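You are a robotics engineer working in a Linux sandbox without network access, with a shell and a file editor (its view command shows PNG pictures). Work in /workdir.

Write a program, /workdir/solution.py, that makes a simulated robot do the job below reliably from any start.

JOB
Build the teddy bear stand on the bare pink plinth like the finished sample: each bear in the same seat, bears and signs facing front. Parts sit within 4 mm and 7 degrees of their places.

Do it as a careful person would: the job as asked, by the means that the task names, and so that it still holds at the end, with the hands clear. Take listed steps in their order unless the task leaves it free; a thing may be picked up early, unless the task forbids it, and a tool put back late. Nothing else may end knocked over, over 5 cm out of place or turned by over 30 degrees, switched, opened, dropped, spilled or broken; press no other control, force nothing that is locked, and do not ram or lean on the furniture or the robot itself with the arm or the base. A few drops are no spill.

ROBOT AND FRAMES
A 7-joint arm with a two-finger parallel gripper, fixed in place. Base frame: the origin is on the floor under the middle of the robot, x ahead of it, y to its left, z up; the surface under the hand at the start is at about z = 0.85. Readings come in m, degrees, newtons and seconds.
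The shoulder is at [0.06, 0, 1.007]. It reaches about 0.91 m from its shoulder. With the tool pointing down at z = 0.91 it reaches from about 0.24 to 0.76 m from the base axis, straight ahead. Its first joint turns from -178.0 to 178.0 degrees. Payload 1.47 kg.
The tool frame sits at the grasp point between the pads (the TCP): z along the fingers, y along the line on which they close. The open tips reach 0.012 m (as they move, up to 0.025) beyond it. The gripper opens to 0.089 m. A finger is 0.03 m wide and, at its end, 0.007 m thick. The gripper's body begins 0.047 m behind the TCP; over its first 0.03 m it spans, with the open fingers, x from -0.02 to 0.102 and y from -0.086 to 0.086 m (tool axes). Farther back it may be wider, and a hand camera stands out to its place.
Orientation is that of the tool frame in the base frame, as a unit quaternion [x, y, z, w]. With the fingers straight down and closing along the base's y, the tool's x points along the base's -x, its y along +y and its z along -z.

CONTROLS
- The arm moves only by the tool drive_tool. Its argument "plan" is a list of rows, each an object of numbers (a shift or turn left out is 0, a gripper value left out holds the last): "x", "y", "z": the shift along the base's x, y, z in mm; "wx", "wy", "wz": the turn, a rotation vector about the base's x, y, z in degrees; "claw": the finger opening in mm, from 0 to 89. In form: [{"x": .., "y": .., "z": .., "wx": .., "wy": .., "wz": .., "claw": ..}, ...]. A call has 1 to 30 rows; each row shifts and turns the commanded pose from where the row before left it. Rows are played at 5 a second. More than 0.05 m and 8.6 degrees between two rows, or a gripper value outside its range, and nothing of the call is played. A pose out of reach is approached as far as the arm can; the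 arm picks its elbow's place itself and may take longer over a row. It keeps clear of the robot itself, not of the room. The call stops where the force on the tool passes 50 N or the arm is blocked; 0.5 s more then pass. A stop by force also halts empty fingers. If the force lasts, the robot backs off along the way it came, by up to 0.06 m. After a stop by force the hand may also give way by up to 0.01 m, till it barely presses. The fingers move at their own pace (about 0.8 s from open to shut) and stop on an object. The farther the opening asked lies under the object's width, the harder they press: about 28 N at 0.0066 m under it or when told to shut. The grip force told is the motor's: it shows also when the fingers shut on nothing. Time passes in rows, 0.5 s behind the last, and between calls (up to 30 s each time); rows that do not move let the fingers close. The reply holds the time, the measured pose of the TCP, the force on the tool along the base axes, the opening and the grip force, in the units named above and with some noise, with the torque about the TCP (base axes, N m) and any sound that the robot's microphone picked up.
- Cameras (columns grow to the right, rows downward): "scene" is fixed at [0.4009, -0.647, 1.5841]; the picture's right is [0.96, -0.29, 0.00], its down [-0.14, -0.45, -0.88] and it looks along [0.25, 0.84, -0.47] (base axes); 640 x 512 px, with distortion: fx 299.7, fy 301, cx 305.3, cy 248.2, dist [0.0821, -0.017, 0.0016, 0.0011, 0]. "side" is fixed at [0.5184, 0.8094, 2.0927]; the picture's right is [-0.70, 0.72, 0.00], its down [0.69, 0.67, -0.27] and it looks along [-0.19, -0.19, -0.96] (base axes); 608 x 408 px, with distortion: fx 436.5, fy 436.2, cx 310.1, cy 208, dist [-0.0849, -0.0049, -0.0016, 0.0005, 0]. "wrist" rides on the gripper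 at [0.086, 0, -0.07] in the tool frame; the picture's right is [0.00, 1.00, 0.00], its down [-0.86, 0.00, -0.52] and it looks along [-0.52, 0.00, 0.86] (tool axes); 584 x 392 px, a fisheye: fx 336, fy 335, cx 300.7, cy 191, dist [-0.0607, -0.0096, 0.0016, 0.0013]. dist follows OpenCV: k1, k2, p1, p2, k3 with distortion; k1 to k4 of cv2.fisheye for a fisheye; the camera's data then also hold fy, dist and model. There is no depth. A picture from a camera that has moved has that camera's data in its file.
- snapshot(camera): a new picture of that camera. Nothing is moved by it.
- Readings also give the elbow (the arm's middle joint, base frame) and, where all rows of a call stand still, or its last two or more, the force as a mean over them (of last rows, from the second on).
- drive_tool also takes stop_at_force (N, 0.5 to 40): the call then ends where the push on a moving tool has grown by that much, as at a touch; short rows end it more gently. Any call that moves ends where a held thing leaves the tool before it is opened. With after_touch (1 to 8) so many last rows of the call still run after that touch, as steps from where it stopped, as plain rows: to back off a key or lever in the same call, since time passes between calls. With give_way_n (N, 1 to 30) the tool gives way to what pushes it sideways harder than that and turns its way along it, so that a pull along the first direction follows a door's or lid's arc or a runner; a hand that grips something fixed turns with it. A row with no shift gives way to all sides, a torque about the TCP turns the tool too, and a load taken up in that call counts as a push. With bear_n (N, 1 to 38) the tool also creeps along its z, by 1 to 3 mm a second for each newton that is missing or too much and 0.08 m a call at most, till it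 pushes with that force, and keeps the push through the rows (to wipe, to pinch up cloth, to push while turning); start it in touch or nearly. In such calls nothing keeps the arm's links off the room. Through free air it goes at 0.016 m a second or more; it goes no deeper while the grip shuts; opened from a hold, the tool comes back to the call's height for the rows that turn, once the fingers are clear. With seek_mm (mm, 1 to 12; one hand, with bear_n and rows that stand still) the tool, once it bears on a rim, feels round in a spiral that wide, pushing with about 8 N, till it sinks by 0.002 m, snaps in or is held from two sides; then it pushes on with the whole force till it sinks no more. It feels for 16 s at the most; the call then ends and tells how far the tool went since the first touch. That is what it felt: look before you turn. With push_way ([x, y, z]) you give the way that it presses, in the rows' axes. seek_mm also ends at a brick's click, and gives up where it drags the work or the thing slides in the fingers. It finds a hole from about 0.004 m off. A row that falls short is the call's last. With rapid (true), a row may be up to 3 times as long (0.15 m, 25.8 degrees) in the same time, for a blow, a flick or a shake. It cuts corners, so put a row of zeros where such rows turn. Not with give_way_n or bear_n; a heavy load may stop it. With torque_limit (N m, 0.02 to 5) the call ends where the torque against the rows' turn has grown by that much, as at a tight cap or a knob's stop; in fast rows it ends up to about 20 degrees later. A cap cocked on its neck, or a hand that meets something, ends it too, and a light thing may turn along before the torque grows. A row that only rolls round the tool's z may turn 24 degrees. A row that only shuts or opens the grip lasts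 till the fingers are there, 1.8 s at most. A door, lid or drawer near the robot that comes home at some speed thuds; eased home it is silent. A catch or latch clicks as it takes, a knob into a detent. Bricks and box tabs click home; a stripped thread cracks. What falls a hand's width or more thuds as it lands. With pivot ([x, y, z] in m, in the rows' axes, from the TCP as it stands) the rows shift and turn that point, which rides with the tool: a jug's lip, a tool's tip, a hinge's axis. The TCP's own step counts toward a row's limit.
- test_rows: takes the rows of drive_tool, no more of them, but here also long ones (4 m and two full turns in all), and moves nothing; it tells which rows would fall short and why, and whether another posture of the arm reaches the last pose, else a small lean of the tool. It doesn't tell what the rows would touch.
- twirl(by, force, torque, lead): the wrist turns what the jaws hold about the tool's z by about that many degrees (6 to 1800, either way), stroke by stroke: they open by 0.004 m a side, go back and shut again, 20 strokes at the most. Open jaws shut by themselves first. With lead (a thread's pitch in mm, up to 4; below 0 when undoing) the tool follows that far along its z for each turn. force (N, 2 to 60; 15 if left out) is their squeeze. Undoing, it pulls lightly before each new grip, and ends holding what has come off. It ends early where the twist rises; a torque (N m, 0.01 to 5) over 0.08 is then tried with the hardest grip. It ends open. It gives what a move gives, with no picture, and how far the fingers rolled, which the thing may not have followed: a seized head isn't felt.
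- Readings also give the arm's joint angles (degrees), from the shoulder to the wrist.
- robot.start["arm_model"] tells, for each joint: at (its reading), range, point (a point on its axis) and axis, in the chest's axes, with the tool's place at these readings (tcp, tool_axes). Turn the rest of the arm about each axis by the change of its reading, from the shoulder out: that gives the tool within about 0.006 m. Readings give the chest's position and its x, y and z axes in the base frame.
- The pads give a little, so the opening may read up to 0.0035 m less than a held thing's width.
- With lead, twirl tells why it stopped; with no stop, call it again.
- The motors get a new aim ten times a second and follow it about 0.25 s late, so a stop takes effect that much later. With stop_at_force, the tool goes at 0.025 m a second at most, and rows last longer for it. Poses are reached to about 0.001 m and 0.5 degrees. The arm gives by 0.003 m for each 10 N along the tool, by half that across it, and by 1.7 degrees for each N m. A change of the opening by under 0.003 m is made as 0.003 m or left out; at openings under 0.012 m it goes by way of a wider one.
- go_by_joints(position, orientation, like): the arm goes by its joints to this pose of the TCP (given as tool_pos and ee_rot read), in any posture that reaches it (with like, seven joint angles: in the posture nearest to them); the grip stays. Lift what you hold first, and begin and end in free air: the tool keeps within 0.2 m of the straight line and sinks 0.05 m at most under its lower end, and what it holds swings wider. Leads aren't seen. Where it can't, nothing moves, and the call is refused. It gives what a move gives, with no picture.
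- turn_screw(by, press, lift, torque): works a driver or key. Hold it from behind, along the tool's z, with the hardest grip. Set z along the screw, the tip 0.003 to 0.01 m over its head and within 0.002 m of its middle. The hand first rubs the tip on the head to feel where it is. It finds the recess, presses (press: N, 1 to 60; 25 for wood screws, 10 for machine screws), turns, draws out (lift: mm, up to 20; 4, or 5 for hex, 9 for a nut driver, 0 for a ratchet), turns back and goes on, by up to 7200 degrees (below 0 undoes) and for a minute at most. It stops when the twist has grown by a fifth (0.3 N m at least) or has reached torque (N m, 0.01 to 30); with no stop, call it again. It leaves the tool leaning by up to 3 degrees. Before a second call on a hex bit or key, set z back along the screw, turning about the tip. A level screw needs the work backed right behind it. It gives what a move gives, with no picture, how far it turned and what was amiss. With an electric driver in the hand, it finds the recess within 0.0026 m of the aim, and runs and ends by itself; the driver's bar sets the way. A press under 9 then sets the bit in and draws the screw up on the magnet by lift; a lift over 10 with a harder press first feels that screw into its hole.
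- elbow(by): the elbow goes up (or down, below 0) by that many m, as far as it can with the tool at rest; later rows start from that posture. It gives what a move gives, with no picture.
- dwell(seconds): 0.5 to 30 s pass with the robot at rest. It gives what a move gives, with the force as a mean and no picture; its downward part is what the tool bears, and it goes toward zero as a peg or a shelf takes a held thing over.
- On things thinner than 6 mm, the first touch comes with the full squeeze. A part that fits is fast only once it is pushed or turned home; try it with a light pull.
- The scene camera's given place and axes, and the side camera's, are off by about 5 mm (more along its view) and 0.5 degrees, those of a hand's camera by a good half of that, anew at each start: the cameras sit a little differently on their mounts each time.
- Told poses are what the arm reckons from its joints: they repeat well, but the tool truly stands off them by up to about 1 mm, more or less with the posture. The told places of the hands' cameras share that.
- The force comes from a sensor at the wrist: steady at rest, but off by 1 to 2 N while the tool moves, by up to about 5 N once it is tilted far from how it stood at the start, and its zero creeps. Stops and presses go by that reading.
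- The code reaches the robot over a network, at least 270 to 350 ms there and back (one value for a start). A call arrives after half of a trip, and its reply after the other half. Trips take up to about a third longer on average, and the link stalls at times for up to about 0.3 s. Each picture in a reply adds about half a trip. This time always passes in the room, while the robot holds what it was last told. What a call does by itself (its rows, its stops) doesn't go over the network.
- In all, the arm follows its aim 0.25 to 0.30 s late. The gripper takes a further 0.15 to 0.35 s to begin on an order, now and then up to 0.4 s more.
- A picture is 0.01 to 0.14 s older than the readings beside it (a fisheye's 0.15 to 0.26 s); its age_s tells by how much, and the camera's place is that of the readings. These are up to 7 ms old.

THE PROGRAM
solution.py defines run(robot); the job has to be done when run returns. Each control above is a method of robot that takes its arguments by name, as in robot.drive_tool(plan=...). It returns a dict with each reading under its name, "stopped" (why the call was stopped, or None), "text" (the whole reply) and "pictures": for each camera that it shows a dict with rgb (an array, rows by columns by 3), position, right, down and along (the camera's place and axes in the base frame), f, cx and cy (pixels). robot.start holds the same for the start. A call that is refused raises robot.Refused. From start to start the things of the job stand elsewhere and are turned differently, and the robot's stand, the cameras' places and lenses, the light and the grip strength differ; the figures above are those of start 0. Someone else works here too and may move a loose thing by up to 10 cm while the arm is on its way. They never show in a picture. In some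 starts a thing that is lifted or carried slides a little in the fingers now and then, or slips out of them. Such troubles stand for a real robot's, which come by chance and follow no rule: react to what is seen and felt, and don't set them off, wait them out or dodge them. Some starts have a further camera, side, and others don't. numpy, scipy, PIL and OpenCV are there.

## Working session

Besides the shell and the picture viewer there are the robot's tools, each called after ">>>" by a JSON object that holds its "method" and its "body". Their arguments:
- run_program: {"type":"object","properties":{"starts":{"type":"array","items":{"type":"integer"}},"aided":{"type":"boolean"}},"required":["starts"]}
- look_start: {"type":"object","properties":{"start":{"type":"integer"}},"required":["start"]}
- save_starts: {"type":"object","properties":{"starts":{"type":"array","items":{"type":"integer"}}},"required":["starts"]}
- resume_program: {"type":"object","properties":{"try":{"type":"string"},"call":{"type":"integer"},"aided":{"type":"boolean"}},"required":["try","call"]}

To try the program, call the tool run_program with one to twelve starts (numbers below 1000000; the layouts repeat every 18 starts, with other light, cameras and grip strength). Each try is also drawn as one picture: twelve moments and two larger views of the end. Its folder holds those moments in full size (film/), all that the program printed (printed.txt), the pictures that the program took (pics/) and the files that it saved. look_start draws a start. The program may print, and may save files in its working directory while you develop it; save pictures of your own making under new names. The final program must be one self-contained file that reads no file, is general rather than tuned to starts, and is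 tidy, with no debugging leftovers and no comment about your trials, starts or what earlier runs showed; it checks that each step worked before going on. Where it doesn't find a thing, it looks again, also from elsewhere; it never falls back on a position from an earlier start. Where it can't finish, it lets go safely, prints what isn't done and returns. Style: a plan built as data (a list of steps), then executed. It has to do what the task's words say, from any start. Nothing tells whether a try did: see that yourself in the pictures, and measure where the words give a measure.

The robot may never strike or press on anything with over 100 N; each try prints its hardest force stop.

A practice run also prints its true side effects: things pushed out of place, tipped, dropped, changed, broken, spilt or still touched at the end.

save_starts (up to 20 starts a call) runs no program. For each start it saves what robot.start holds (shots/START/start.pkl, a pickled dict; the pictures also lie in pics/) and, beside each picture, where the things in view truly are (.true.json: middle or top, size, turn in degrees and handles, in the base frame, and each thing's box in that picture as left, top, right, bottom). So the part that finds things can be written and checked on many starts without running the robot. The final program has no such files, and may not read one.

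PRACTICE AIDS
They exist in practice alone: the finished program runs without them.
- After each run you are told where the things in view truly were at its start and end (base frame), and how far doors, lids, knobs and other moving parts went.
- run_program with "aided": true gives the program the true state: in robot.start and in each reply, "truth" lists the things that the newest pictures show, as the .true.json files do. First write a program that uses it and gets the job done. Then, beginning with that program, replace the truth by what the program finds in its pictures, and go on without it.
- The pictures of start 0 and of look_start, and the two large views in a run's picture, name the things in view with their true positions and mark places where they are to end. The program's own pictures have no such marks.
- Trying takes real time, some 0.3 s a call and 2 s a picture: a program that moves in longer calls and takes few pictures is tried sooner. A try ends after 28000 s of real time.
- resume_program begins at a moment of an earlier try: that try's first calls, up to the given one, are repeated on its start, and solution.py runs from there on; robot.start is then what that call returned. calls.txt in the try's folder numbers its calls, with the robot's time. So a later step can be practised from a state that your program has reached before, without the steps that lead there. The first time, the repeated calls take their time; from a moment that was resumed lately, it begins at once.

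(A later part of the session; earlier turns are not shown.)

```bash
cd /workdir && cat dev/make.py; cat src/a_geometry.py src/b_models.py
```

```text
import glob,sys
final=sys.argv[1:]==['final']
src=''.join(open(f).read() for f in sorted(glob.glob('/workdir/src/[a-x]_*.py' if final else '/workdir/src/[a-y]_*.py')))
if final: src=''.join(l for l in src.splitlines(True) if not l.rstrip().endswith('#D'))
if not final and sys.argv[1:]: src=src.replace('MODE = {}','MODE = '+sys.argv[1])
open('/workdir/solution.py','w').write(src); compile(src,'s','exec'); print(len(src.splitlines()),'lines')
"""Builds the teddy bear stand on the bare plinth, after the finished sample.

Things are found in the wrist camera's pictures by fitting their shapes. The job is a list of
steps, each a part and its place on the plinth; every step is looked at before the next begins.
"""
import collections
import contextlib
import copy
import functools
import itertools
from dataclasses import dataclass, field

import cv2
import numpy as np
from scipy import ndimage
from scipy.optimize import linear_sum_assignment
from scipy.spatial import ConvexHull, cKDTree
from scipy.spatial.transform import Rotation

MM = 0.001
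DEG = np.pi / 180
UP = np.array([0.0, 0.0, 1.0])
TABLE = 0.85


# ---------------------------------------------------------------- poses

def rot(vector):
    return cv2.Rodrigues(np.asarray(vector, float))[0]


def rotvec(matrix):
    return Rotation.from_matrix(matrix).as_rotvec()


def euler(x=0, y=0, z=0):
    """Turns about the fixed x, y and z axes, in that order, in degrees."""
    return rot([0, 0, z * DEG]) @ rot([0, y * DEG, 0]) @ rot([x * DEG, 0, 0])


def frame(axes=np.eye(3), origin=(0, 0, 0)):
    pose = np.eye(4)
    pose[:3, :3], pose[:3, 3] = axes, origin
    return pose


def spot(x=0, y=0, z=0, yaw=0):
    """An upright pose from millimetres and degrees."""
    return frame(euler(z=yaw), np.array([x, y, z]) * MM)


def inv(pose):
    return frame(pose[:3, :3].T, -pose[:3, :3].T @ pose[:3, 3])


def trued(pose):
    """The pose with its axes made square again."""
    return frame(rot(rotvec(pose[:3, :3])), pose[:3, 3])


def twist(six):
    return frame(rot(six[3:]), six[:3])


def shifted(pose, by):
    return frame(pose[:3, :3], pose[:3, 3] + by)


def pivoted(pose, point, turn):
    return frame(rot(turn) @ pose[:3, :3], point + rot(turn) @ (pose[:3, 3] - point))


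def apply(pose, points):
    return points @ pose[:3, :3].T + pose[:3, 3]


def gap(a, b):
    """Distance (m) and angle (degrees) between two poses."""
    cosine = (np.trace(a[:3, :3].T @ b[:3, :3]) - 1) / 2
    return np.linalg.norm(a[:3, 3] - b[:3, 3]), np.arccos(np.clip(cosine, -1, 1)) / DEG


def unit(vectors):
    return vectors / (np.linalg.norm(vectors, axis=-1, keepdims=True) + 1e-12)


def lattice(*axes):
    return np.stack(np.meshgrid(*axes, indexing='ij'), -1).reshape(-1, len(axes))


# ---------------------------------------------------------------- shapes

class Shape:
    """A union of painted boxes and ellipsoids. Pieces without paint only hide others."""

    def __init__(self, oval, paint, centre, half, axes):
        self.oval, self.paint, self.centre, self.half, self.axes = oval, paint, centre, half, axes

    def __add__(self, other):
        return Shape(*(np.concatenate(pair) for pair in zip(vars(self).values(), vars(other).values())))

    def at(self, pose):
        """The shape at this pose. A stick shows its true white only where it lies and has the light on it."""
        paint = np.where(self.paint == 'stick', 'white', self.paint) if abs(pose[2, 2]) < 0.5 else self.paint
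        return Shape(self.oval, paint, apply(pose, self.centre), self.half, pose[:3, :3] @ self.axes)

    def part(self, index):
        return Shape(*(values[[index]] for values in vars(self).values()))

    def blank(self):
        return Shape(self.oval, np.full(len(self.oval), ''), self.centre, self.half, self.axes)

    def paired(self):
        """This shape and its mirror image in x."""
        flip = np.diag([-1.0, 1, 1])
        return self + Shape(self.oval, self.paint, self.centre @ flip, self.half, flip @ self.axes @ flip)

    def corners(self):
        """The eight corners of the box round each piece."""
        signs = lattice([-1, 1], [-1, 1], [-1, 1])
        return self.centre[:, None] + (signs * self.half[:, None]) @ self.axes.transpose(0, 2, 1)

    def cast(self, eye, rays):
        """For each ray, the piece that it meets first (-1: none) and after how many of its lengths."""
        first, depth = np.full(len(rays), -1), np.full(len(rays), np.inf)
        ways, offsets = unit(rays), self.centre - eye
        aside = (offsets ** 2).sum(1)[:, None] - (offsets @ ways.T) ** 2
        near = aside < (self.half ** 2).sum(1)[:, None]
        for i in np.flatnonzero(near.any(1)):
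            scale, k = self.axes[i] / self.half[i], np.flatnonzero(near[i])
            o, d = -offsets[i] @ scale, rays[k] @ scale + 1e-12
            if self.oval[i]:
                a, b = (d * d).sum(1), d @ o
                root = b * b - a * (o @ o - 1)
                t, hit = (-b - np.sqrt(np.abs(root))) / a, root > 0
            else:
                t = ((-np.sign(d) - o) / d).max(1)
                hit = t < ((np.sign(d) - o) / d).min(1)
            hit &= (t > 0) & (t < depth[k])
            first[k[hit]], depth[k[hit]] = i, t[hit]
        return first, depth

    def outline(self, eye, step):
        """Points on each painted piece's outline as seen from the eye, their tangents and pieces."""
        points, tangents, pieces = [], [], []
        for i in np.flatnonzero(self.paint != ''):
            span = self.axes[i] * self.half[i]
            o = (eye - self.centre[i]) @ self.axes[i] / self.half[i]
            if self.oval[i]:
                count = max(8, int(2 * np.pi * np.sort(self.half[i])[1:].mean() / step))
                angle = np.arange(count)[:, None] * 2 * np.pi / count
                a, b = np.linalg.svd(o[None])[2][1:]
                ring = np.sqrt(max(0, 1 - 1 / (o @ o))) * (np.cos(angle) * a + np.sin(angle) * b)
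                lines = [(o / (o @ o) + ring, np.cos(angle) * b - np.sin(angle) * a)]
            else:
                lines = []
                for k, a, b in itertools.product(range(3), (-1, 1), (-1, 1)):
                    count = int(2 * self.half[i, k] / step)
                    if count > 1 and (o[k - 1] * a > 1) != (o[k - 2] * b > 1):
                        line = np.zeros((count, 3))
                        line[:, k] = np.linspace(-1, 1, count + 2)[1:-1]
                        line[:, k - 1], line[:, k - 2] = a, b
                        lines.append((line, np.tile(np.eye(3)[k], (count, 1))))
            for line, along in lines:
                points.append(self.centre[i] + line @ span.T)
                tangents.append(along @ span.T)
                pieces.append(np.full(len(line), i))
        return np.vstack(points), np.vstack(tangents), np.concatenate(pieces)

    def skin(self, step=4 * MM):
        """Points spread over the surface."""
        points = []
        for oval, centre, half, axes in zip(self.oval, self.centre, self.half, self.axes):
            cube = lattice(*(np.linspace(-1, 1, int(2 * h / step) + 2) for h in half))
            cube = cube[np.abs(cube).max(1) == 1]
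            points.append(centre + ((unit(cube) if oval else cube) * half) @ axes.T)
        points = np.vstack(points)
        return points[np.unique(np.round(points / step * 1.5), axis=0, return_index=True)[1]]

    def distance(self, points):
        """How far each point is from the boxes round the pieces; below zero inside."""
        out = np.abs(self.axes.transpose(0, 2, 1) @ (points.T - self.centre[..., None])) - self.half[..., None]
        return (np.sqrt((np.maximum(out, 0) ** 2).sum(1)) + np.minimum(out.max(1), 0)).min(0)


def joined(shapes):
    return functools.reduce(Shape.__add__, shapes)


def piece(oval, paint, centre, half, angles):
    return Shape(np.array([oval]), np.array([paint]), np.array([centre]) * MM, np.array([half]) * MM,
                 euler(*angles)[None])


def box(paint, centre, half, angles=()):
    return piece(False, paint, centre, half, angles)


def ball(paint, centre, half, angles=()):
    return piece(True, paint, centre, half, angles)


# ---------------------------------------------------------------- the hand, in the tool frame

PALM = (box('', (4, 0, -62), (25, 51, 15)) + box('', (-5, 0, -114), (47, 50, 37)) + box('', (0, 0, -220), (44, 44, 70))
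        + box('', (93, 0, -82), (21, 16, 20)) + box('', (60, 0, -110), (30, 6, 24)))
PAD = 15 * MM  # from a pad's middle to its sides and to its tip


def fingertip(opening):
    """How far the finger tips reach beyond the TCP."""
    return np.sqrt(0.055 ** 2 - (opening / 2 - 0.009) ** 2) - 0.0299


def fingers(opening):
    inner, tip = opening / 2 / MM, fingertip(opening) / MM
    return joined(box('', (0, side * (inner + thick / 2), tip - (a + b) / 2), (wide / 2, thick / 2, (b - a) / 2))
                  for a, b, wide, thick in ((0, 20, 31, 8), (20, 44, 33, 15), (44, 58, 34, 28), (58, 100, 18, 43))
                  for side in (-1, 1))


def hand_axes(side, lean):
    """The hand pointing down, its camera towards that heading and its fingers leaning that way."""
    return euler(180, -lean, side)


# ---------------------------------------------------------------- the kit
# Millimetres, from the middle of each thing's foot; its front is towards -y.

@dataclass(eq=False)
class Grip:
    pose: np.ndarray  # of the TCP, in the part's frame
    width: float
    cost: float


QUARTERS, LEANS = (0, 90, 180, 270), range(-48, 65, 8)
HOVER = 0.015  # how far a part is lifted clear of what bore it


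def grips(shape, ways, lie=np.eye(4), sound=lambda points: True):
    """Grips from (pads' middle, camera's side, lean, cost), each centred on what lies between the pads."""
    skin, found = apply(lie, shape.skin(2 * MM)), []
    for middle, side, lean, cost in ways:
        pose = frame(hand_axes(side, lean), np.array(middle) * MM)
        points = apply(inv(pose), skin)
        between = points[(np.abs(points[:, 0]) < PAD) & (points[:, 2] < PAD) & (points[:, 2] > -2 * PAD)]
        if len(between) and (width := np.ptp(between[:, 1])) < 0.076 and sound(between):
            pose = pose @ frame(origin=(0, between[:, 1].min() + width / 2, PAD - fingertip(width)))
            if PALM.distance(apply(inv(pose), skin)).min() > 4 * MM:
                found.append(Grip(inv(lie) @ pose, width, cost))
    return found


def opposed(points):
    """Whether the pads would meet these points opposite each other, and not with their rims on a slope."""
    x, y, z = points.T
    inner = y[(np.abs(x) < PAD - 4 * MM) & (z < PAD - 4 * MM)]
    across = points[y > y.max() - 1.5 * MM].mean(0) - points[y < y.min() + 1.5 * MM].mean(0)
    return len(inner) > 0 and np.ptp(inner) > np.ptp(y) - 3.5 * MM and unit(across)[1] > np.cos(22 * DEG)


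def pad_height(lean):
    """The least height of the pads' middle over a level top, in mm."""
    return 2 + 15 * np.cos(lean * DEG) + 15.5 * abs(np.sin(lean * DEG))


@dataclass(eq=False)
class Kind:
    shape: Shape  # its first piece has its main paint
    bulk: Shape  # the boxes that others keep clear of
    sides: int  # how many turns about z leave it the same
    patch: tuple  # height and size of the patch of main paint that gives it away
    foot: float = 0  # its height over the table as it is laid out
    sunk: float = 0  # how far it goes into or over what bears it
    grips: list = field(default_factory=list)
    holds: tuple = ()  # the heights at which it can be taken when it has fallen over
    lettered: bool = False
    crisp: float = 0.38  # the least share of its outline that a picture of it shows

    @property
    def lift(self):
        return (self.sunk + HOVER) * UP

    def skin(self):
        return self.shape.skin() if self.holds else self.bulk.skin(max(4 * MM, self.bulk.half[:, 2].max() / 6))

    def middle(self):
        return self.skin.mean(0)

    def rests(self):
        """The poses in which it can lie on a level top, with its middle over the origin. A step is the same either way up."""
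        if not self.holds:
            return [np.eye(4)]
        faces = ConvexHull(self.skin).equations
        ups, heights = -faces[:, :3], -faces @ np.r_[self.middle, 1]
        stable = (ups @ ups.T * heights - heights[:, None]).max(0) < 0.1 * MM
        rests = []
        for i in sorted(np.flatnonzero(stable & (heights < np.where(ups[:, 2] > 0.9, 0.07, 0.03))), key=heights.item):
            if all(alike[2, :3] @ ups[i] < np.cos(25 * DEG) for rest in rests for alike in self.alike(rest)):
                turn = Rotation.align_vectors([UP], [ups[i]])[0].as_matrix()
                rests.append(frame(turn, heights[i] * UP - turn @ self.middle))
        return rests

    def rest_like(self, pose):
        """The way of lying that is nearest to how it is tilted at this pose."""
        return max((lie for rest in self.rests for lie in self.alike(rest)), key=lambda lie: lie[2, :3] @ pose[2, :3])

    def alike(self, pose, sides=None):
        """The poses that leave it the same as this one."""
        return [pose @ spot(yaw=angle) for angle in range(0, 360, 360 // (sides or self.sides))]

    def ways_at(self, pose, heights, sides, leans, spares):
        """Ways to take it as it lies: at these of its heights, from these sides, this far over the lowest grip."""
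        floor, heading = apply(pose, self.skin)[:, 2].min() / MM, np.arctan2(pose[1, 2], pose[0, 2]) / DEG
        points = [apply(pose, height * MM * UP) / MM for height in heights]
        return dict.fromkeys(((x, y, max(z, floor + pad_height(lean) + spare)), heading + side, lean, rank / 2 + spare / 8)
                             for rank, (x, y, z) in enumerate(points) for side in sides for lean in leans for spare in spares)

    def grips_at(self, pose):
        """Its grips at this pose. If it has fallen over they go across it, as it lies and as it would lie flat."""
        if upright(pose) or not self.holds:
            return self.grips
        flat = self.rest_like(pose)
        return [grip for lie in [pose] + [flat] * int(flat[2, :3] @ pose[2, :3] < np.cos(6 * DEG))
                for grip in grips(self.shape, self.ways_at(lie, self.holds, (0, 180), LEANS, (0, 3)), lie)]

    def makeshifts(self, pose):
        """Further grips, from any side, that will do to get it out of a corner where it has fallen."""
        heights = sorted(np.arange(12, self.skin[:, 2].max() / MM - 10, 12.5), key=lambda h: abs(h * MM - self.middle[2]))
        return grips(self.shape, self.ways_at(pose, heights, range(0, 360, 30), (-24, 0, 24, 48), (0, 8)), pose, opposed)


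def upright(pose):
    return pose[2, 2] > np.cos(35 * DEG)


def hole(paint, x, y, z, width):
    return box(paint, (x, y, z), (width / 2, width / 2, 0.03))


def dot(paint, x, y, z, radius):
    return ball(paint, (x, y, z + 0.02), (radius, radius, 0.1))


def rod(paint, bottom, top, width):
    return box(paint, (0, 0, (bottom + top) / 2), (width / 2, width / 2, (top - bottom) / 2))


def slab(paint, length, width, height):
    """A flat block, known by its top alone."""
    return (box(paint, (0, 0, height - 0.05), (length / 2, width / 2, 0.05))
            + box('', (0, 0, height / 2 - 0.05), (length / 2, width / 2, height / 2 - 0.05)))


def post(height, foot):
    shape = (rod('red', 0.5, height - 11.5, 19.8) + rod('red', height - 12, height - 1.8, 12)
             + rod('red', height - 8, height, 8.4))
    bulk = rod('', 0, height - 11, 20) + rod('', height - 11, height, 12)
    ways = [((0, 0, height - down), side, lean, cost + max(0, lean - 24) / 40)
            for down, cost in ((25, 0), (13, 0.6)) for side in QUARTERS for lean in LEANS]
    return Kind(shape, bulk, 4, (height / 2 * MM, 8 * MM), foot * MM, 18 * MM, grips(bulk, ways),
                (height - 28, height / 2, 25))


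def step(length, marks, sides, offsets):
    shape = slab('white', length, 58, 12) + marks
    ways = [((x, 0, pad_height(lean)), side, lean, abs(x) / 40)
            for x in offsets for side in range(0, 360, 360 // sides) for lean in LEANS]
    return Kind(shape, shape.part(1), sides, (12 * MM, (12 + length / 9) * MM), 0, 11 * MM, grips(shape.part(1), ways),
                crisp=0.64)


def sign(plate, width, top):
    stick = rod('stick', 0.4, 116, 11.8)
    bulk = stick + box('', (0, 0, (top + 108) / 2), (width / 2, 2, (top - 108) / 2))
    ways = [((0, 0, top - 21), side, lean, max(lean, 0) / 30) for side in (0, 180) for lean in LEANS]
    return Kind(plate + stick, bulk, 1, (140 * MM, 10 * MM), 6 * MM, 18 * MM, grips(bulk, ways), (85, 65), lettered=True)


def bear(fur, heart):
    shape = (ball(fur, (0, 3.3, 51.8), (19.4, 15.7, 16.2), (-6,)) + ball(fur, (0, -10.6, 49), (7.1, 8, 4), (-21,))
             + ball(fur, (0, 6.8, 19.5), (20.3, 17, 19.5)) + ball(fur, (0, 9.5, 6.3), (20.1, 17.3, 4))
             + (ball(fur, (14.2, 4.8, 65.3), (7.1, 4.9, 7.7))
                + ball(fur, (19.7, -2.7, 29.1), (7, 14.2, 7.6), (15, 9, -6))
                + ball(fur, (14.6, -10.2, 6.3), (9, 16.1, 6.8), (0, 0, 19))
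                + ball(fur, (19.2, -21.5, 9.3), (8.5, 6.6, 10), (-14, 0, 18))
                + ball(heart, (3.1, -14.4, 27.5), (8.3, 6.1, 13.6), (0, 50))
                + ball('dark', (7.3, -11, 57.4), (1.9, 1.7, 1.9))).paired())
    bulk = box('', (0, 0, 19), (27, 27, 19)) + box('', (0, 1, 55), (21, 18, 18))
    ways = [((0, 4, 60), side, lean, 0 if side % 180 == 90 else 0.8) for side in range(0, 360, 45) for lean in LEANS]
    return Kind(shape, bulk, 1, (40 * MM, 14 * MM), grips=grips(shape, ways), holds=(56,))


def base(shape):
    return Kind(shape, shape.part(1), 1, (shape.centre[0, 2], 0.4 * shape.half[0, 0]))


PLINTH = base(slab('plinth', 270, 194, 26) + hole('socket', 0, 65.5, 26, 22) + dot('white', 0, -60, 26, 27)
              + (hole('socket', 85, 3.5, 26, 22) + hole('socket', 100, 71.5, 26, 14)
                 + dot('white', 80, -60, 26, 27)).paired())
HOLDER = base(slab('wood', 180, 96, 24) + hole('dark', 60, -28.6, 24, 22).paired())
SHORT_POST = post(74, 0)
FRAME = {
    'left post': (SHORT_POST, spot(-85, 3.5, 8)),
    'right post': (SHORT_POST, spot(85, 3.5, 8)),
    'long step': (step(210, (hole('hole', 85, 0, 12, 14) + dot('rose', 38, 0, 12, 25.8)).paired(), 2, (0, -25, 25)),
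                  spot(0, 3.5, 71)),
    'tall post': (post(129, 6), spot(0, 65.5, 8)),
    'square step': (step(58, hole('hole', 0, 0, 12, 14), 4, (0,)), spot(0, 65.5, 126)),
}
SIGNS = {
    'sale sign': sign(box('lemon', (0, 0, 141), (27, 2, 33.5)), 54, 174),
    'heart sign': sign(ball('red', (0, 0, 133), (14, 1.5, 20)) + box('red', (0, 0, 146), (33.5, 2, 6))
                       + box('red', (0, 0, 133), (15, 2, 15), (0, 45))
                       + (ball('red', (18.1, 0, 143.7), (16.8, 1.5, 19.8), (0, 18.6))
                          + ball('red', (12.1, 0, 128.1), (11.3, 1.5, 27.6), (0, 47.5))).paired(), 70, 161),
}
BEARS = {f'{fur} bear': bear(fur, heart) for fur, heart in (
    ('red', 'white'), ('yellow', 'brown'), ('purple', 'berry'), ('pink', 'berry'), ('white', 'red'), ('brown', 'berry'))}
SEATS = [spot(0, -59.4, 26), spot(-80, -59.4, 26), spot(80, -59.4, 26),
         spot(-38, 4.1, 83), spot(38, 4.1, 83), spot(0, 66.1, 138)]
SIGN_SOCKETS = [spot(100, 71.5, 8), spot(-100, 71.5, 8)]


def sample():
    """The finished stand, with bears of no colour and without its signs."""
    seated = BEARS['red bear'].shape.blank()
    shape = joined([PLINTH.shape] + [kind.shape.at(place) for kind, place in FRAME.values()] + [seated.at(s) for s in SEATS])
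    bulk = box('', (0, 0, 50), (135, 97, 50)) + box('', (0, 35, 128), (135, 62, 28)) + box('', (0, 66, 184), (135, 30, 28))
    return Kind(shape, bulk, 1, PLINTH.patch)


SAMPLE = sample()
```

```bash
cd /workdir && cat src/c_vision.py
```

```text
# ---------------------------------------------------------------- seeing

# Colour relative to the table's, and the least and most of it that light and shade leave.
PALETTE = {
    'table': ((1, 1, 1), 0.55, 1.3), 'white': ((0.94, 0.96, 1.07), 0.6, 1.5),
    'plinth': ((1.03, 0.5, 0.7), 0.5, 1.25), 'rose': ((1.21, 1.03, 1.22), 0.7, 1.2),
    'red': ((0.75, 0.26, 0.32), 0.5, 1.5), 'pink': ((0.9, 0.66, 0.82), 0.55, 1.35),
    'yellow': ((0.81, 0.72, 0.4), 0.55, 1.4), 'purple': ((0.55, 0.45, 0.78), 0.5, 1.5),
    'brown': ((0.55, 0.41, 0.33), 0.5, 1.4), 'lemon': ((1.1, 1.01, 0.18), 0.5, 1.3), 'stick': ((0.95, 0.92, 0.98), 0.5, 1.4),
    'berry': ((0.78, 0.39, 0.52), 0.5, 1.4),
    'wood': ((0.81, 0.69, 0.53), 0.65, 1.3), 'hole': ((0.42, 0.41, 0.41), 0.4, 1.6),
    'socket': ((0.36, 0.17, 0.23), 0.3, 1.6), 'dark': ((0.3, 0.26, 0.22), 0, 1.3),
    'floor': ((0.29, 0.31, 0.36), 0.2, 1.9),
}
EVEN = 0.3  # a fit to a paint that speaks neither for nor against it
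RESTING = np.array([10 * MM, 10 * MM, 0.3 * MM, 0.1 * DEG, 0.1 * DEG, 20 * DEG])  # how far a pose may be off
LYING = np.array([10 * MM, 10 * MM, 1 * MM, 3 * DEG, 3 * DEG, 20 * DEG])
FREE = np.array([10 * MM] * 3 + [10 * DEG] * 3)


def tool_pose(reading):
    return frame(Rotation.from_quat(reading['ee_rot']).as_matrix(), reading['tool_pos'])


class Camera:
    """What all wrist pictures share: the lens, the colour cast and how the camera sits on its mount."""

    def __init__(self, picture):
        self.focal = np.array([picture['f'], picture['fy']])
        self.middle = np.array([picture['cx'], picture['cy']])
        self.bend = np.r_[picture['dist'][3::-1], 1]
        self.mount = np.eye(4)
        self.seats, self.tints = [], []
        self.level = 170.0

    @staticmethod
    def told(picture):
        axes = np.array([picture['right'], picture['down'], picture['along']]).T
        return frame(Rotation.from_matrix(axes).as_matrix(), picture['position'])

    @property
    def seat(self):
        """The camera's told pose in the tool frame."""
        return twist(np.median(self.seats, axis=0))

    def project(self, points):
        off = np.hypot(points[..., 0], points[..., 1]) + 1e-12
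        angle = np.minimum(np.arctan2(off, points[..., 2]), 1.6)
        return points[..., :2] * (angle * np.polyval(self.bend, angle ** 2) / off)[..., None] * self.focal + self.middle

    def white(self, rgb):
        """The table's colour in this picture. The first pictures that show much of it settle its tint."""
        pixels = rgb[::3, ::3].reshape(-1, 3) + 1.0
        light = pixels.mean(1)
        tint = pixels / light[:, None]
        pale = (tint.min(1) > 0.55 * tint.max(1)) & (light > max(60, np.median(light))) & (pixels.max(1) < 252)
        if not self.tints or (len(self.tints) < 9 and pale.mean() > 0.25):
            self.tints.append(np.median(tint[pale] if pale.any() else tint, axis=0))
        cast = np.median(self.tints, axis=0)
        table = (np.abs(tint - cast).max(1) < 0.03) & (light > 60)
        if table.mean() > 0.03:
            self.level = np.percentile(light[table], 60)
        return (cast * self.level).astype(np.float32)


class View:
    """One wrist picture."""

    def __init__(self, camera, picture, reading):
        self.camera, self.rgb, self.told = camera, picture['rgb'], camera.told(picture)
        seat = inv(tool_pose(reading)) @ self.told
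        camera.seats.append(np.r_[seat[:3, 3], rotvec(seat[:3, :3])])
        self.tool = self.told @ inv(camera.seat)
        self.white = camera.white(self.rgb)
        self.shade = 0.45 if self.tool[2, 3] < TABLE + 0.25 else 1  # what a hand this low leaves of the light
        self.maps = {}
        hidden = np.zeros(self.rgb.shape[:2], np.uint8)
        for corners in fingers(reading['opening']).at(self.tool).corners():
            cv2.fillConvexPoly(hidden, cv2.convexHull(self.project(corners).astype(np.int32)), 1)
        hidden[[0, -12]], hidden[-12:], hidden[:, [0, -1]] = 1, 1, 1
        self.open = cv2.dilate(hidden, np.ones((11, 11), np.uint8)) == 0

    @property
    def pose(self):
        return self.told @ self.camera.mount

    @property
    def eye(self):
        return self.pose[:3, 3]

    def beside(self, other):
        """This picture as if it had been taken where the other was, which is true of what the hand holds."""
        view = copy.copy(self)
        view.told, view.tool = other.told, other.tool
        return view

    def project(self, points):
        return self.camera.project(apply(inv(self.pose), points))

    def pick(self, image, pixels):
        """The image's values at these pixels; its border stands for what lies outside."""
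        rows, columns = image.shape[:2]
        return image[np.clip(pixels[..., 1] + 0.5, 0, rows - 1).astype(int),
                     np.clip(pixels[..., 0] + 0.5, 0, columns - 1).astype(int)]

    def shows(self, points):
        return self.pick(self.open, self.project(points))

    def silhouette(self, shape, step):
        mask = np.zeros(self.open.shape, np.uint8)
        for i in range(len(shape.paint)):
            cv2.fillConvexPoly(mask, cv2.convexHull(self.project(shape.part(i).skin(step)).astype(np.int32)), 1)
        return mask > 0

    def grain(self):
        """For each pixel a vector for the way its edge runs, which hardly depends on the light."""
        tones = np.log(cv2.GaussianBlur(self.rgb.astype(np.float32), (0, 0), 0.9) + 25)
        x, y = cv2.Sobel(tones, -1, 1, 0), cv2.Sobel(tones, -1, 0, 1)
        way = np.dstack([(x * x - y * y).sum(2), (2 * x * y).sum(2)])
        return way / (np.linalg.norm(way, axis=2, keepdims=True) + 0.05)

    def like(self, paint):
        """For each pixel, from 0 to 1, how well it fits the paint."""
        if paint not in self.maps:
            colour, least, most = PALETTE[paint]
            colour = np.float32(colour)
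            seen = cv2.GaussianBlur(self.rgb.astype(np.float32), (0, 0), 0.7)
            sound = (seen < 250).astype(np.float32)
            seen /= self.white
            burnt = cv2.split((1 - sound) * seen / colour)
            amount = (sound * seen) @ colour / (sound @ colour ** 2 + 1e-6)
            amount = np.clip(np.max([amount, *burnt], axis=0), least * self.shade, most)
            miss = seen - np.minimum(amount[..., None] * colour, 255 / self.white)
            paler = np.float32(unit(1 - colour * colour.sum() / (colour @ colour)))
            gloss = (miss @ paler) ** 2
            far = ((miss * miss) @ np.ones(3, np.float32) - gloss) / 0.03 ** 2 + gloss / (0.025 + 0.22 * colour.std()) ** 2
            fit = 1 / (1 + (far / 2) ** 2)
            if paint == 'white':
                fit *= fit / (fit + self.like('table') / 2 + 1e-3)
            self.maps[paint] = np.where(self.open, fit, EVEN).astype(np.float16)
        return self.maps[paint]

    def contour(self, shape):
        """Visible outline points, their pixels and outward normals, pixels a metre outwards, and paints."""
        eye = self.eye
        pixel = np.linalg.norm(shape.centre[0] - eye) / self.camera.focal[0]
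        points, tangents, pieces = shape.outline(eye, 2.2 * pixel)
        out = np.cross(unit(tangents), unit(points - eye))
        spaced = np.diff(np.cumsum(np.linalg.norm(out, axis=1)).astype(int), prepend=0) > 0
        points, tangents, pieces, out = points[spaced], tangents[spaced], pieces[spaced], unit(out[spaced])
        out *= np.sign(((points - shape.centre[pieces]) * out).sum(1))[:, None]
        inner, _ = shape.cast(eye, points - 0.6 * pixel * out - eye)
        outer, depth = shape.cast(eye, points + 0.9 * pixel * out - eye)
        paints = np.r_[shape.paint, ['air']]
        pixels = self.project(points)
        keep = (inner == pieces) & (paints[outer] != paints[pieces]) & (depth > 0.98) & self.pick(self.open, pixels)
        points, pixels, out = points[keep], pixels[keep], out[keep]
        normals = unit(self.project(points + 1e-4 * unit(tangents[keep])) - pixels)[:, ::-1] * [1, -1]
        gain = ((self.project(points + 1e-4 * out) - pixels) * normals).sum(1) / 1e-4
        return points, pixels, normals * np.sign(gain)[:, None], out * np.abs(gain)[:, None], paints[pieces[keep]]

    def edges(self, pixels, normals, paints, reach):
        """How far along each normal the paint's edge lies, and how clear that edge is (0 to 1)."""
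        steps = np.arange(-reach - 2, reach + 2.1, 0.5)
        lines = (pixels[:, None] + steps[:, None] * normals[:, None]).astype(np.float32)
        side = np.float32(normals[:, None, ::-1] * [1, -1])
        image = self.rgb.astype(np.float32)
        tones = sum(cv2.remap(image, lines + k * side, None, cv2.INTER_LINEAR) for k in (-1, 0, 1)) / 3 / self.white
        slope = np.gradient(tones, axis=1) * 2
        sharp = np.linalg.norm(2 * slope - slope.mean(2, keepdims=True), axis=2)
        inside = np.zeros_like(sharp)
        for paint in set(paints):
            k = paints == paint
            inside[k] = self.pick(self.like(paint), lines[k] - 2 * normals[k, None])
        merit = np.sqrt(sharp) * (0.35 + inside) * np.exp(-0.5 * (steps / reach) ** 2) * self.pick(self.open, lines)
        merit[:, 1:-1] *= (sharp[:, 1:-1] >= sharp[:, :-2]) & (sharp[:, 1:-1] >= sharp[:, 2:])
        best, row = merit[:, 4:-4].argmax(1) + 4, np.arange(len(pixels))
        window = best[:, None] + np.arange(-4, 5)
        rise = np.gradient(tones ** 2.2, axis=1)
        weight = (rise[row[:, None], window] * rise[row, best][:, None]).sum(2)
        weight = np.maximum(weight - 0.25 * weight.max(1, keepdims=True), 0) + 1e-12
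        clear = np.clip(sharp[row, best] / 0.03 - 0.5, 0, 1) * (merit[row, best] > 0)
        return (weight * steps[window]).sum(1) / weight.sum(1), clear * np.clip(0.3 + 2 * inside[row, best], 0, 1)


def fit(shape, pose, views, slack=RESTING, about=None, hiding=None, reaches=(5, 4, 3, 2, 2), mount=False):
    """Moves the pose till the shape's outline lies on the pictures' edges, and with mount the camera too.

    slack tells how far the pose may be off, along and round the axes of the frame about (else the base's).
    Gives the pose and the share of the outline that lies on an edge.
    """
    about = frame(origin=pose[:3, 3]) if about is None else about
    camera, local, share = views[0].camera, inv(about) @ pose, 0
    slack = np.r_[slack, [4 * MM] * 3 + [0.5 * DEG] * 3 if mount else [1e-9] * 6]
    moved = np.zeros(12)
    for reach in reaches:
        placed = shape.at(about @ local)
        rows, misses, clears, weights, bounds = [], [], [], [], []
        for view in views:
            points, pixels, normals, gain, paints = view.contour(placed + hiding if hiding else placed)
            if len(points) < 5:
                continue
            miss, clear = view.edges(pixels, normals, paints, reach)
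            rows.append(np.hstack([sign * part @ axes[:3, :3] for sign, axes in ((1, about), (-1, view.pose))
                                   for part in (gain, np.cross(points - axes[:3, 3], gain))]))
            misses.append(miss)
            clears.append(clear)
            weights.append(clear * min(1, 40 / len(miss)))
            bounds.append(np.hypot(0.5, 0.4 * MM * np.linalg.norm(gain, axis=1)))
        if not rows:
            return pose, 0
        rows, misses, clears, weights, bounds = map(np.concatenate, (rows, misses, clears, weights, bounds))
        step = np.zeros(12)
        for _ in range(6):
            weight = weights / bounds ** 2 / (1 + ((misses - rows @ step) / np.maximum(bounds, reach / 2 - 0.5)) ** 2)
            step = np.linalg.solve(rows.T * weight @ rows + np.diag(slack ** -2),
                                   rows.T * weight @ misses - moved / slack ** 2)
        moved += step
        about = about @ twist(step[:6])
        camera.mount = camera.mount @ twist(step[6:])
        share = np.mean(clears * (np.abs(misses - rows @ step) < 1.3 * bounds))
    return trued(about @ local), share


def resemblance(shape, view, shifts, hiding=None):
    """How well the picture's colours fit the shape, from -1 to 1, at each of these shifts of it."""
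    corners = shape.corners().reshape(-1, 3)
    middle, size = (corners.min(0) + corners.max(0)) / 2, np.linalg.norm(np.ptp(corners, axis=0))
    across = np.linalg.svd((middle - view.eye)[None])[2][1:]
    line = np.linspace(-0.55, 0.55, 40) * size
    points = middle + lattice(line, line) @ across
    pieces, depth = shape.cast(view.eye, points - view.eye)
    solid = pieces >= 0
    main = solid & np.isin(shape.paint[pieces], (shape.paint[0], ''))
    ring = ndimage.binary_dilation(main.reshape(40, 40), iterations=2).ravel() & ~solid
    if hiding:
        solid &= depth < hiding.cast(view.eye, points - view.eye)[1] + 1e-3
    paints = np.where(solid, shape.paint[pieces], '')
    areas = [(paint, paints == paint, np.sqrt((paints == paint).sum())) for paint in set(paints) - {''}]
    total = sum(weight for _, _, weight in areas) + 1e-9
    pixels, moves = view.project(points), view.project(middle + shifts) - view.project(middle)
    score = np.zeros(len(shifts))
    for paint, area, weight in areas + [(shape.paint[0], ring, -0.6 * total)] * bool(ring.any()):
        fits = view.pick(view.like(paint), pixels[area] + moves[:, None])
        score += (fits.mean(1, dtype=np.float32) - EVEN) * weight / total
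    return score / 0.88


def match(shape, poses, views, shifts=np.zeros((1, 3)), hiding=None):
    """The best of these poses at the best of these shifts, and its resemblance."""
    scores = np.array([np.mean([resemblance(shape.at(pose), view, shifts, hiding) for view in views], 0) for pose in poses])
    i, j = np.unravel_index(scores.argmax(), scores.shape)
    return shifted(poses[i], shifts[j]), scores[i, j]


def slides(radius, count=6):
    line = np.linspace(-radius, radius, 2 * count + 1)
    return lattice(line, line, [0])


def turns(pose, angles):
    return [frame(euler(z=angle) @ pose[:3, :3], pose[:3, 3]) for angle in angles]


def chart(paint, points, views):
    """For each point, how well the pictures that show it agree on this paint there."""
    votes, voters = np.zeros(len(points)), np.zeros(len(points))
    for view in views:
        near = np.flatnonzero(np.abs(points - view.eye).max(1) < 0.7)
        pixels = view.project(points[near])
        seen = view.pick(view.open, pixels)
        votes[near] += view.pick(view.like(paint), pixels) * seen
        voters[near] += seen
    return votes / (voters + 0.5)


def blobs(paint, height, size, views):
    """Places over the table with a patch of this paint, about this size, at this height; the clearest first."""
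    cell = max(4 * MM, size / 4)
    line = (np.arange(4 * int(0.55 / cell)) + 0.5) * cell - 1.1
    ground = lattice(line[1::4], line[1::4], [TABLE])
    coarse = (chart('table', ground, views) + chart('plinth', ground, views) / 2).reshape(len(line) // 4, -1)
    top = np.kron(ndimage.gaussian_filter(coarse, (0.03 + size) / cell / 4), np.ones((4, 4)))
    points, patch = lattice(line, line, [height]), np.zeros_like(top)
    patch[top > 0.02] = chart(paint, points[top.ravel() > 0.02], views)
    score = ndimage.gaussian_filter(patch, size / cell) - ndimage.gaussian_filter(patch, 2.5 * size / cell)
    peaks = np.flatnonzero((score == ndimage.maximum_filter(score, int(3 * size / cell))) & (score > 0.02) & (top > 0.1))
    return points[peaks[np.argsort(-score.ravel()[peaks])]]
```

```bash
cd /workdir && cat runs/035_start87/printed.txt | head; ls runs/035_start87/film runs/035_start87/pics | head -30; grep -l Traceback runs/0[23]*/debug.txt; python -m pyflakes --version; python -m pylint --version; python dev/make.py final; awk 'length>120' solution.py | wc -l;  awk 'length>128{print length": "$0}' solution.py
```

```text
The stand is built.
cpu 74 pics 147 None
runs/035_start87/film:
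00_0s.png
01_25s.png
02_61s.png
03_105s.png
04_138s.png
05_180s.png
06_250s.png
07_310s.png
08_386s.png
09_481s.png
10_664s.png
11_743s.png

runs/035_start87/pics:
000_scene.json
000_scene.png
000_side.json
000_side.png
000_wrist.json
000_wrist.png
004_wrist.json
004_wrist.png
008_wrist.json
008_wrist.png
012_wrist.json
012_wrist.png
016_wrist.json
016_wrist.png
019_wrist.json
runs/026_start1/debug.txt
runs/026_start10/debug.txt
runs/026_start11/debug.txt
runs/026_start13/debug.txt
runs/026_start14/debug.txt
runs/026_start15/debug.txt
runs/026_start16/debug.txt
runs/026_start2/debug.txt
runs/026_start4/debug.txt
runs/026_start6/debug.txt
runs/026_start8/debug.txt
runs/026_start9/debug.txt
runs/029_start19/debug.txt
runs/029_start20/debug.txt
runs/029_start29/debug.txt
runs/029_start33/debug.txt
runs/029_start34/debug.txt
runs/029_start35/debug.txt
runs/030_start20/debug.txt
runs/030_start33/debug.txt
runs/030_start34/debug.txt
runs/034_start51/debug.txt
1918 lines
29
130:         return self.outline > self.crisp and (self.merit > 0.55 if self.colour > 0.15 else self.colour > 0 and self.outline > 0.7)
130:             while lowest(body, pose) > TABLE + self.headroom + 0.01 and self.clearance(body, [shifted(pose, -0.01 * UP)]) > 0.025:
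129:             return min(np.linalg.norm(part.middle - end) for end in (thing.middle, (self.scene.plinth.pose @ step.place)[:3, 3]))
python3.13: No module named pyflakes
python3.13: No module named pylint
```

```bash
cd /workdir && for f in $(grep -l Traceback runs/0[23]*/debug.txt); do tail -1 $f; done | sort | uniq -c; awk 'length>120{print NR": "$0}' solution.py; python - <<'E'
import ast,re,collections
s=open('solution.py').read(); t=ast.parse(s)
names=[n.name for n in ast.walk(t) if isinstance(n,(ast.FunctionDef,ast.ClassDef))]+[x.id for n in ast.walk(t) if isinstance(n,ast.Assign) for y in n.targets for x in ast.walk(y) if isinstance(x,ast.Name)]+[x.attr for n in ast.walk(t) if isinstance(n,ast.Assign) for y in n.targets for x in ast.walk(y) if isinstance(x,ast.Attribute)]+[a.asname or a.name for n in ast.walk(t) if isinstance(n,(ast.Import,ast.ImportFrom)) for a in n.names]
print([n for n in set(names) if len(re.findall(r'\b'+n+r'\b',s))<2])
for f in ast.walk(t):
    if isinstance(f,ast.FunctionDef):
        st={x.id for x in ast.walk(f) if isinstance(x,ast.Name) and isinstance(x.ctx,ast.Store)}|{a.arg for a in f.args.args}; ld={x.id for x in ast.walk(f) if isinstance(x,ast.Name) and isinstance(x.ctx,ast.Load)}
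        if st-ld-{'_','self'}: print(f.name,st-ld-{'_'})
E
```

```text
      6 KeyError: 'clock'
     12 SystemExit
      4 SystemExit: cap
295:         """The poses in which it can lie on a level top, with its middle over the origin. A step is the same either way up."""
320:         return dict.fromkeys(((x, y, max(z, floor + pad_height(lean) + spare)), heading + side, lean, rank / 2 + spare / 8)
321:                              for rank, (x, y, z) in enumerate(points) for side in sides for lean in leans for spare in spares)
333:         heights = sorted(np.arange(12, self.skin[:, 2].max() / MM - 10, 12.5), key=lambda h: abs(h * MM - self.middle[2]))
334:         return grips(self.shape, self.ways_at(pose, heights, range(0, 360, 30), (-24, 0, 24, 48), (0, 8)), pose, opposed)
381:     return Kind(plate + stick, bulk, 1, (140 * MM, 10 * MM), 6 * MM, 18 * MM, grips(bulk, ways), (85, 65), lettered=True)
423:     ('red', 'white'), ('yellow', 'brown'), ('purple', 'berry'), ('pink', 'berry'), ('white', 'red'), ('brown', 'berry'))}
432:     shape = joined([PLINTH.shape] + [kind.shape.at(place) for kind, place in FRAME.values()] + [seated.at(s) for s in SEATS])
433:     bulk = box('', (0, 0, 50), (135, 97, 50)) + box('', (0, 35, 128), (135, 62, 28)) + box('', (0, 66, 184), (135, 30, 28))
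448:     'brown': ((0.55, 0.41, 0.33), 0.5, 1.4), 'lemon': ((1.1, 1.01, 0.18), 0.5, 1.3), 'stick': ((0.95, 0.92, 0.98), 0.5, 1.4),
575:             far = ((miss * miss) @ np.ones(3, np.float32) - gloss) / 0.03 ** 2 + gloss / (0.025 + 0.22 * colour.std()) ** 2
690:     scores = np.array([np.mean([resemblance(shape.at(pose), view, shifts, hiding) for view in views], 0) for pose in poses])
726:     peaks = np.flatnonzero((score == ndimage.maximum_filter(score, int(3 * size / cell))) & (score > 0.02) & (top > 0.1))
766:         return self.outline > self.crisp and (self.merit > 0.55 if self.colour > 0.15 else self.colour > 0 and self.outline > 0.7)
856:         self.plinth, self.sample, self.holder = Thing('plinth', PLINTH), Thing('sample', SAMPLE), Thing('holder', HOLDER)
940:             for floor in {round(top / 0.005) * 0.005 for top in [TABLE] + [self.floor(o.middle) for o in self.others()]}:
988:         bare = areas((view.like('table') > 0.6) | (view.rgb.min(2) > 248), 5, 7) | areas(view.like('floor') > 0.6, 9, 45)
995:                 depth[inside] = np.maximum(depth[inside], np.linalg.norm(centre - view.eye) + np.linalg.norm(bulk.half[i]))
1130:         return shifted(pose, max((by * euler(z=angle)[0] for by in (0, 0.02, 0.05) for angle in range(0, 360, 30)), key=room))
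1160:             while lowest(body, pose) > TABLE + self.headroom + 0.01 and self.clearance(body, [shifted(pose, -0.01 * UP)]) > 0.025:
1264:         self.pose = inv(view.tool) @ fit(self.thing.kind.shape, view.tool @ self.seat, views, self.FIRM, self.pads(view))[0]
1274:         """Finds the part anew after a slide. It may have sunk or swung between the pads, and a round head may have turned."""
1512:         for more in (list, lambda: self.look_round(thing.middle), lambda: self.sweep(self.bearing + np.arange(-60, 61, 15))):
1654:         if abs(self.reading['opening'] - grip.width) > (5 if upright(thing.pose) else 9) * MM or self.reading['opening'] < MM:
1663:         """Carries the held part to over this pose, high enough for one that has slid down; gives a picture from there."""
1780:         limits, places = self.HOME if thing.kind.sunk else self.CLOSE, thing.kind.alike(self.scene.plinth.pose @ step.place)
1853:             return min(np.linalg.norm(part.middle - end) for end in (thing.middle, (self.scene.plinth.pose @ step.place)[:3, 3]))
1878:         """The first due move with room to spare; failing that a neighbour's, one with less room, or one that makes room."""
1883:         return (self.first_move(astray, self.ROOMY + self.TIGHT) or self.first_move(stuck, self.ROOMY) or self.make_room(stuck)
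[]
follow_up {'views'}
```

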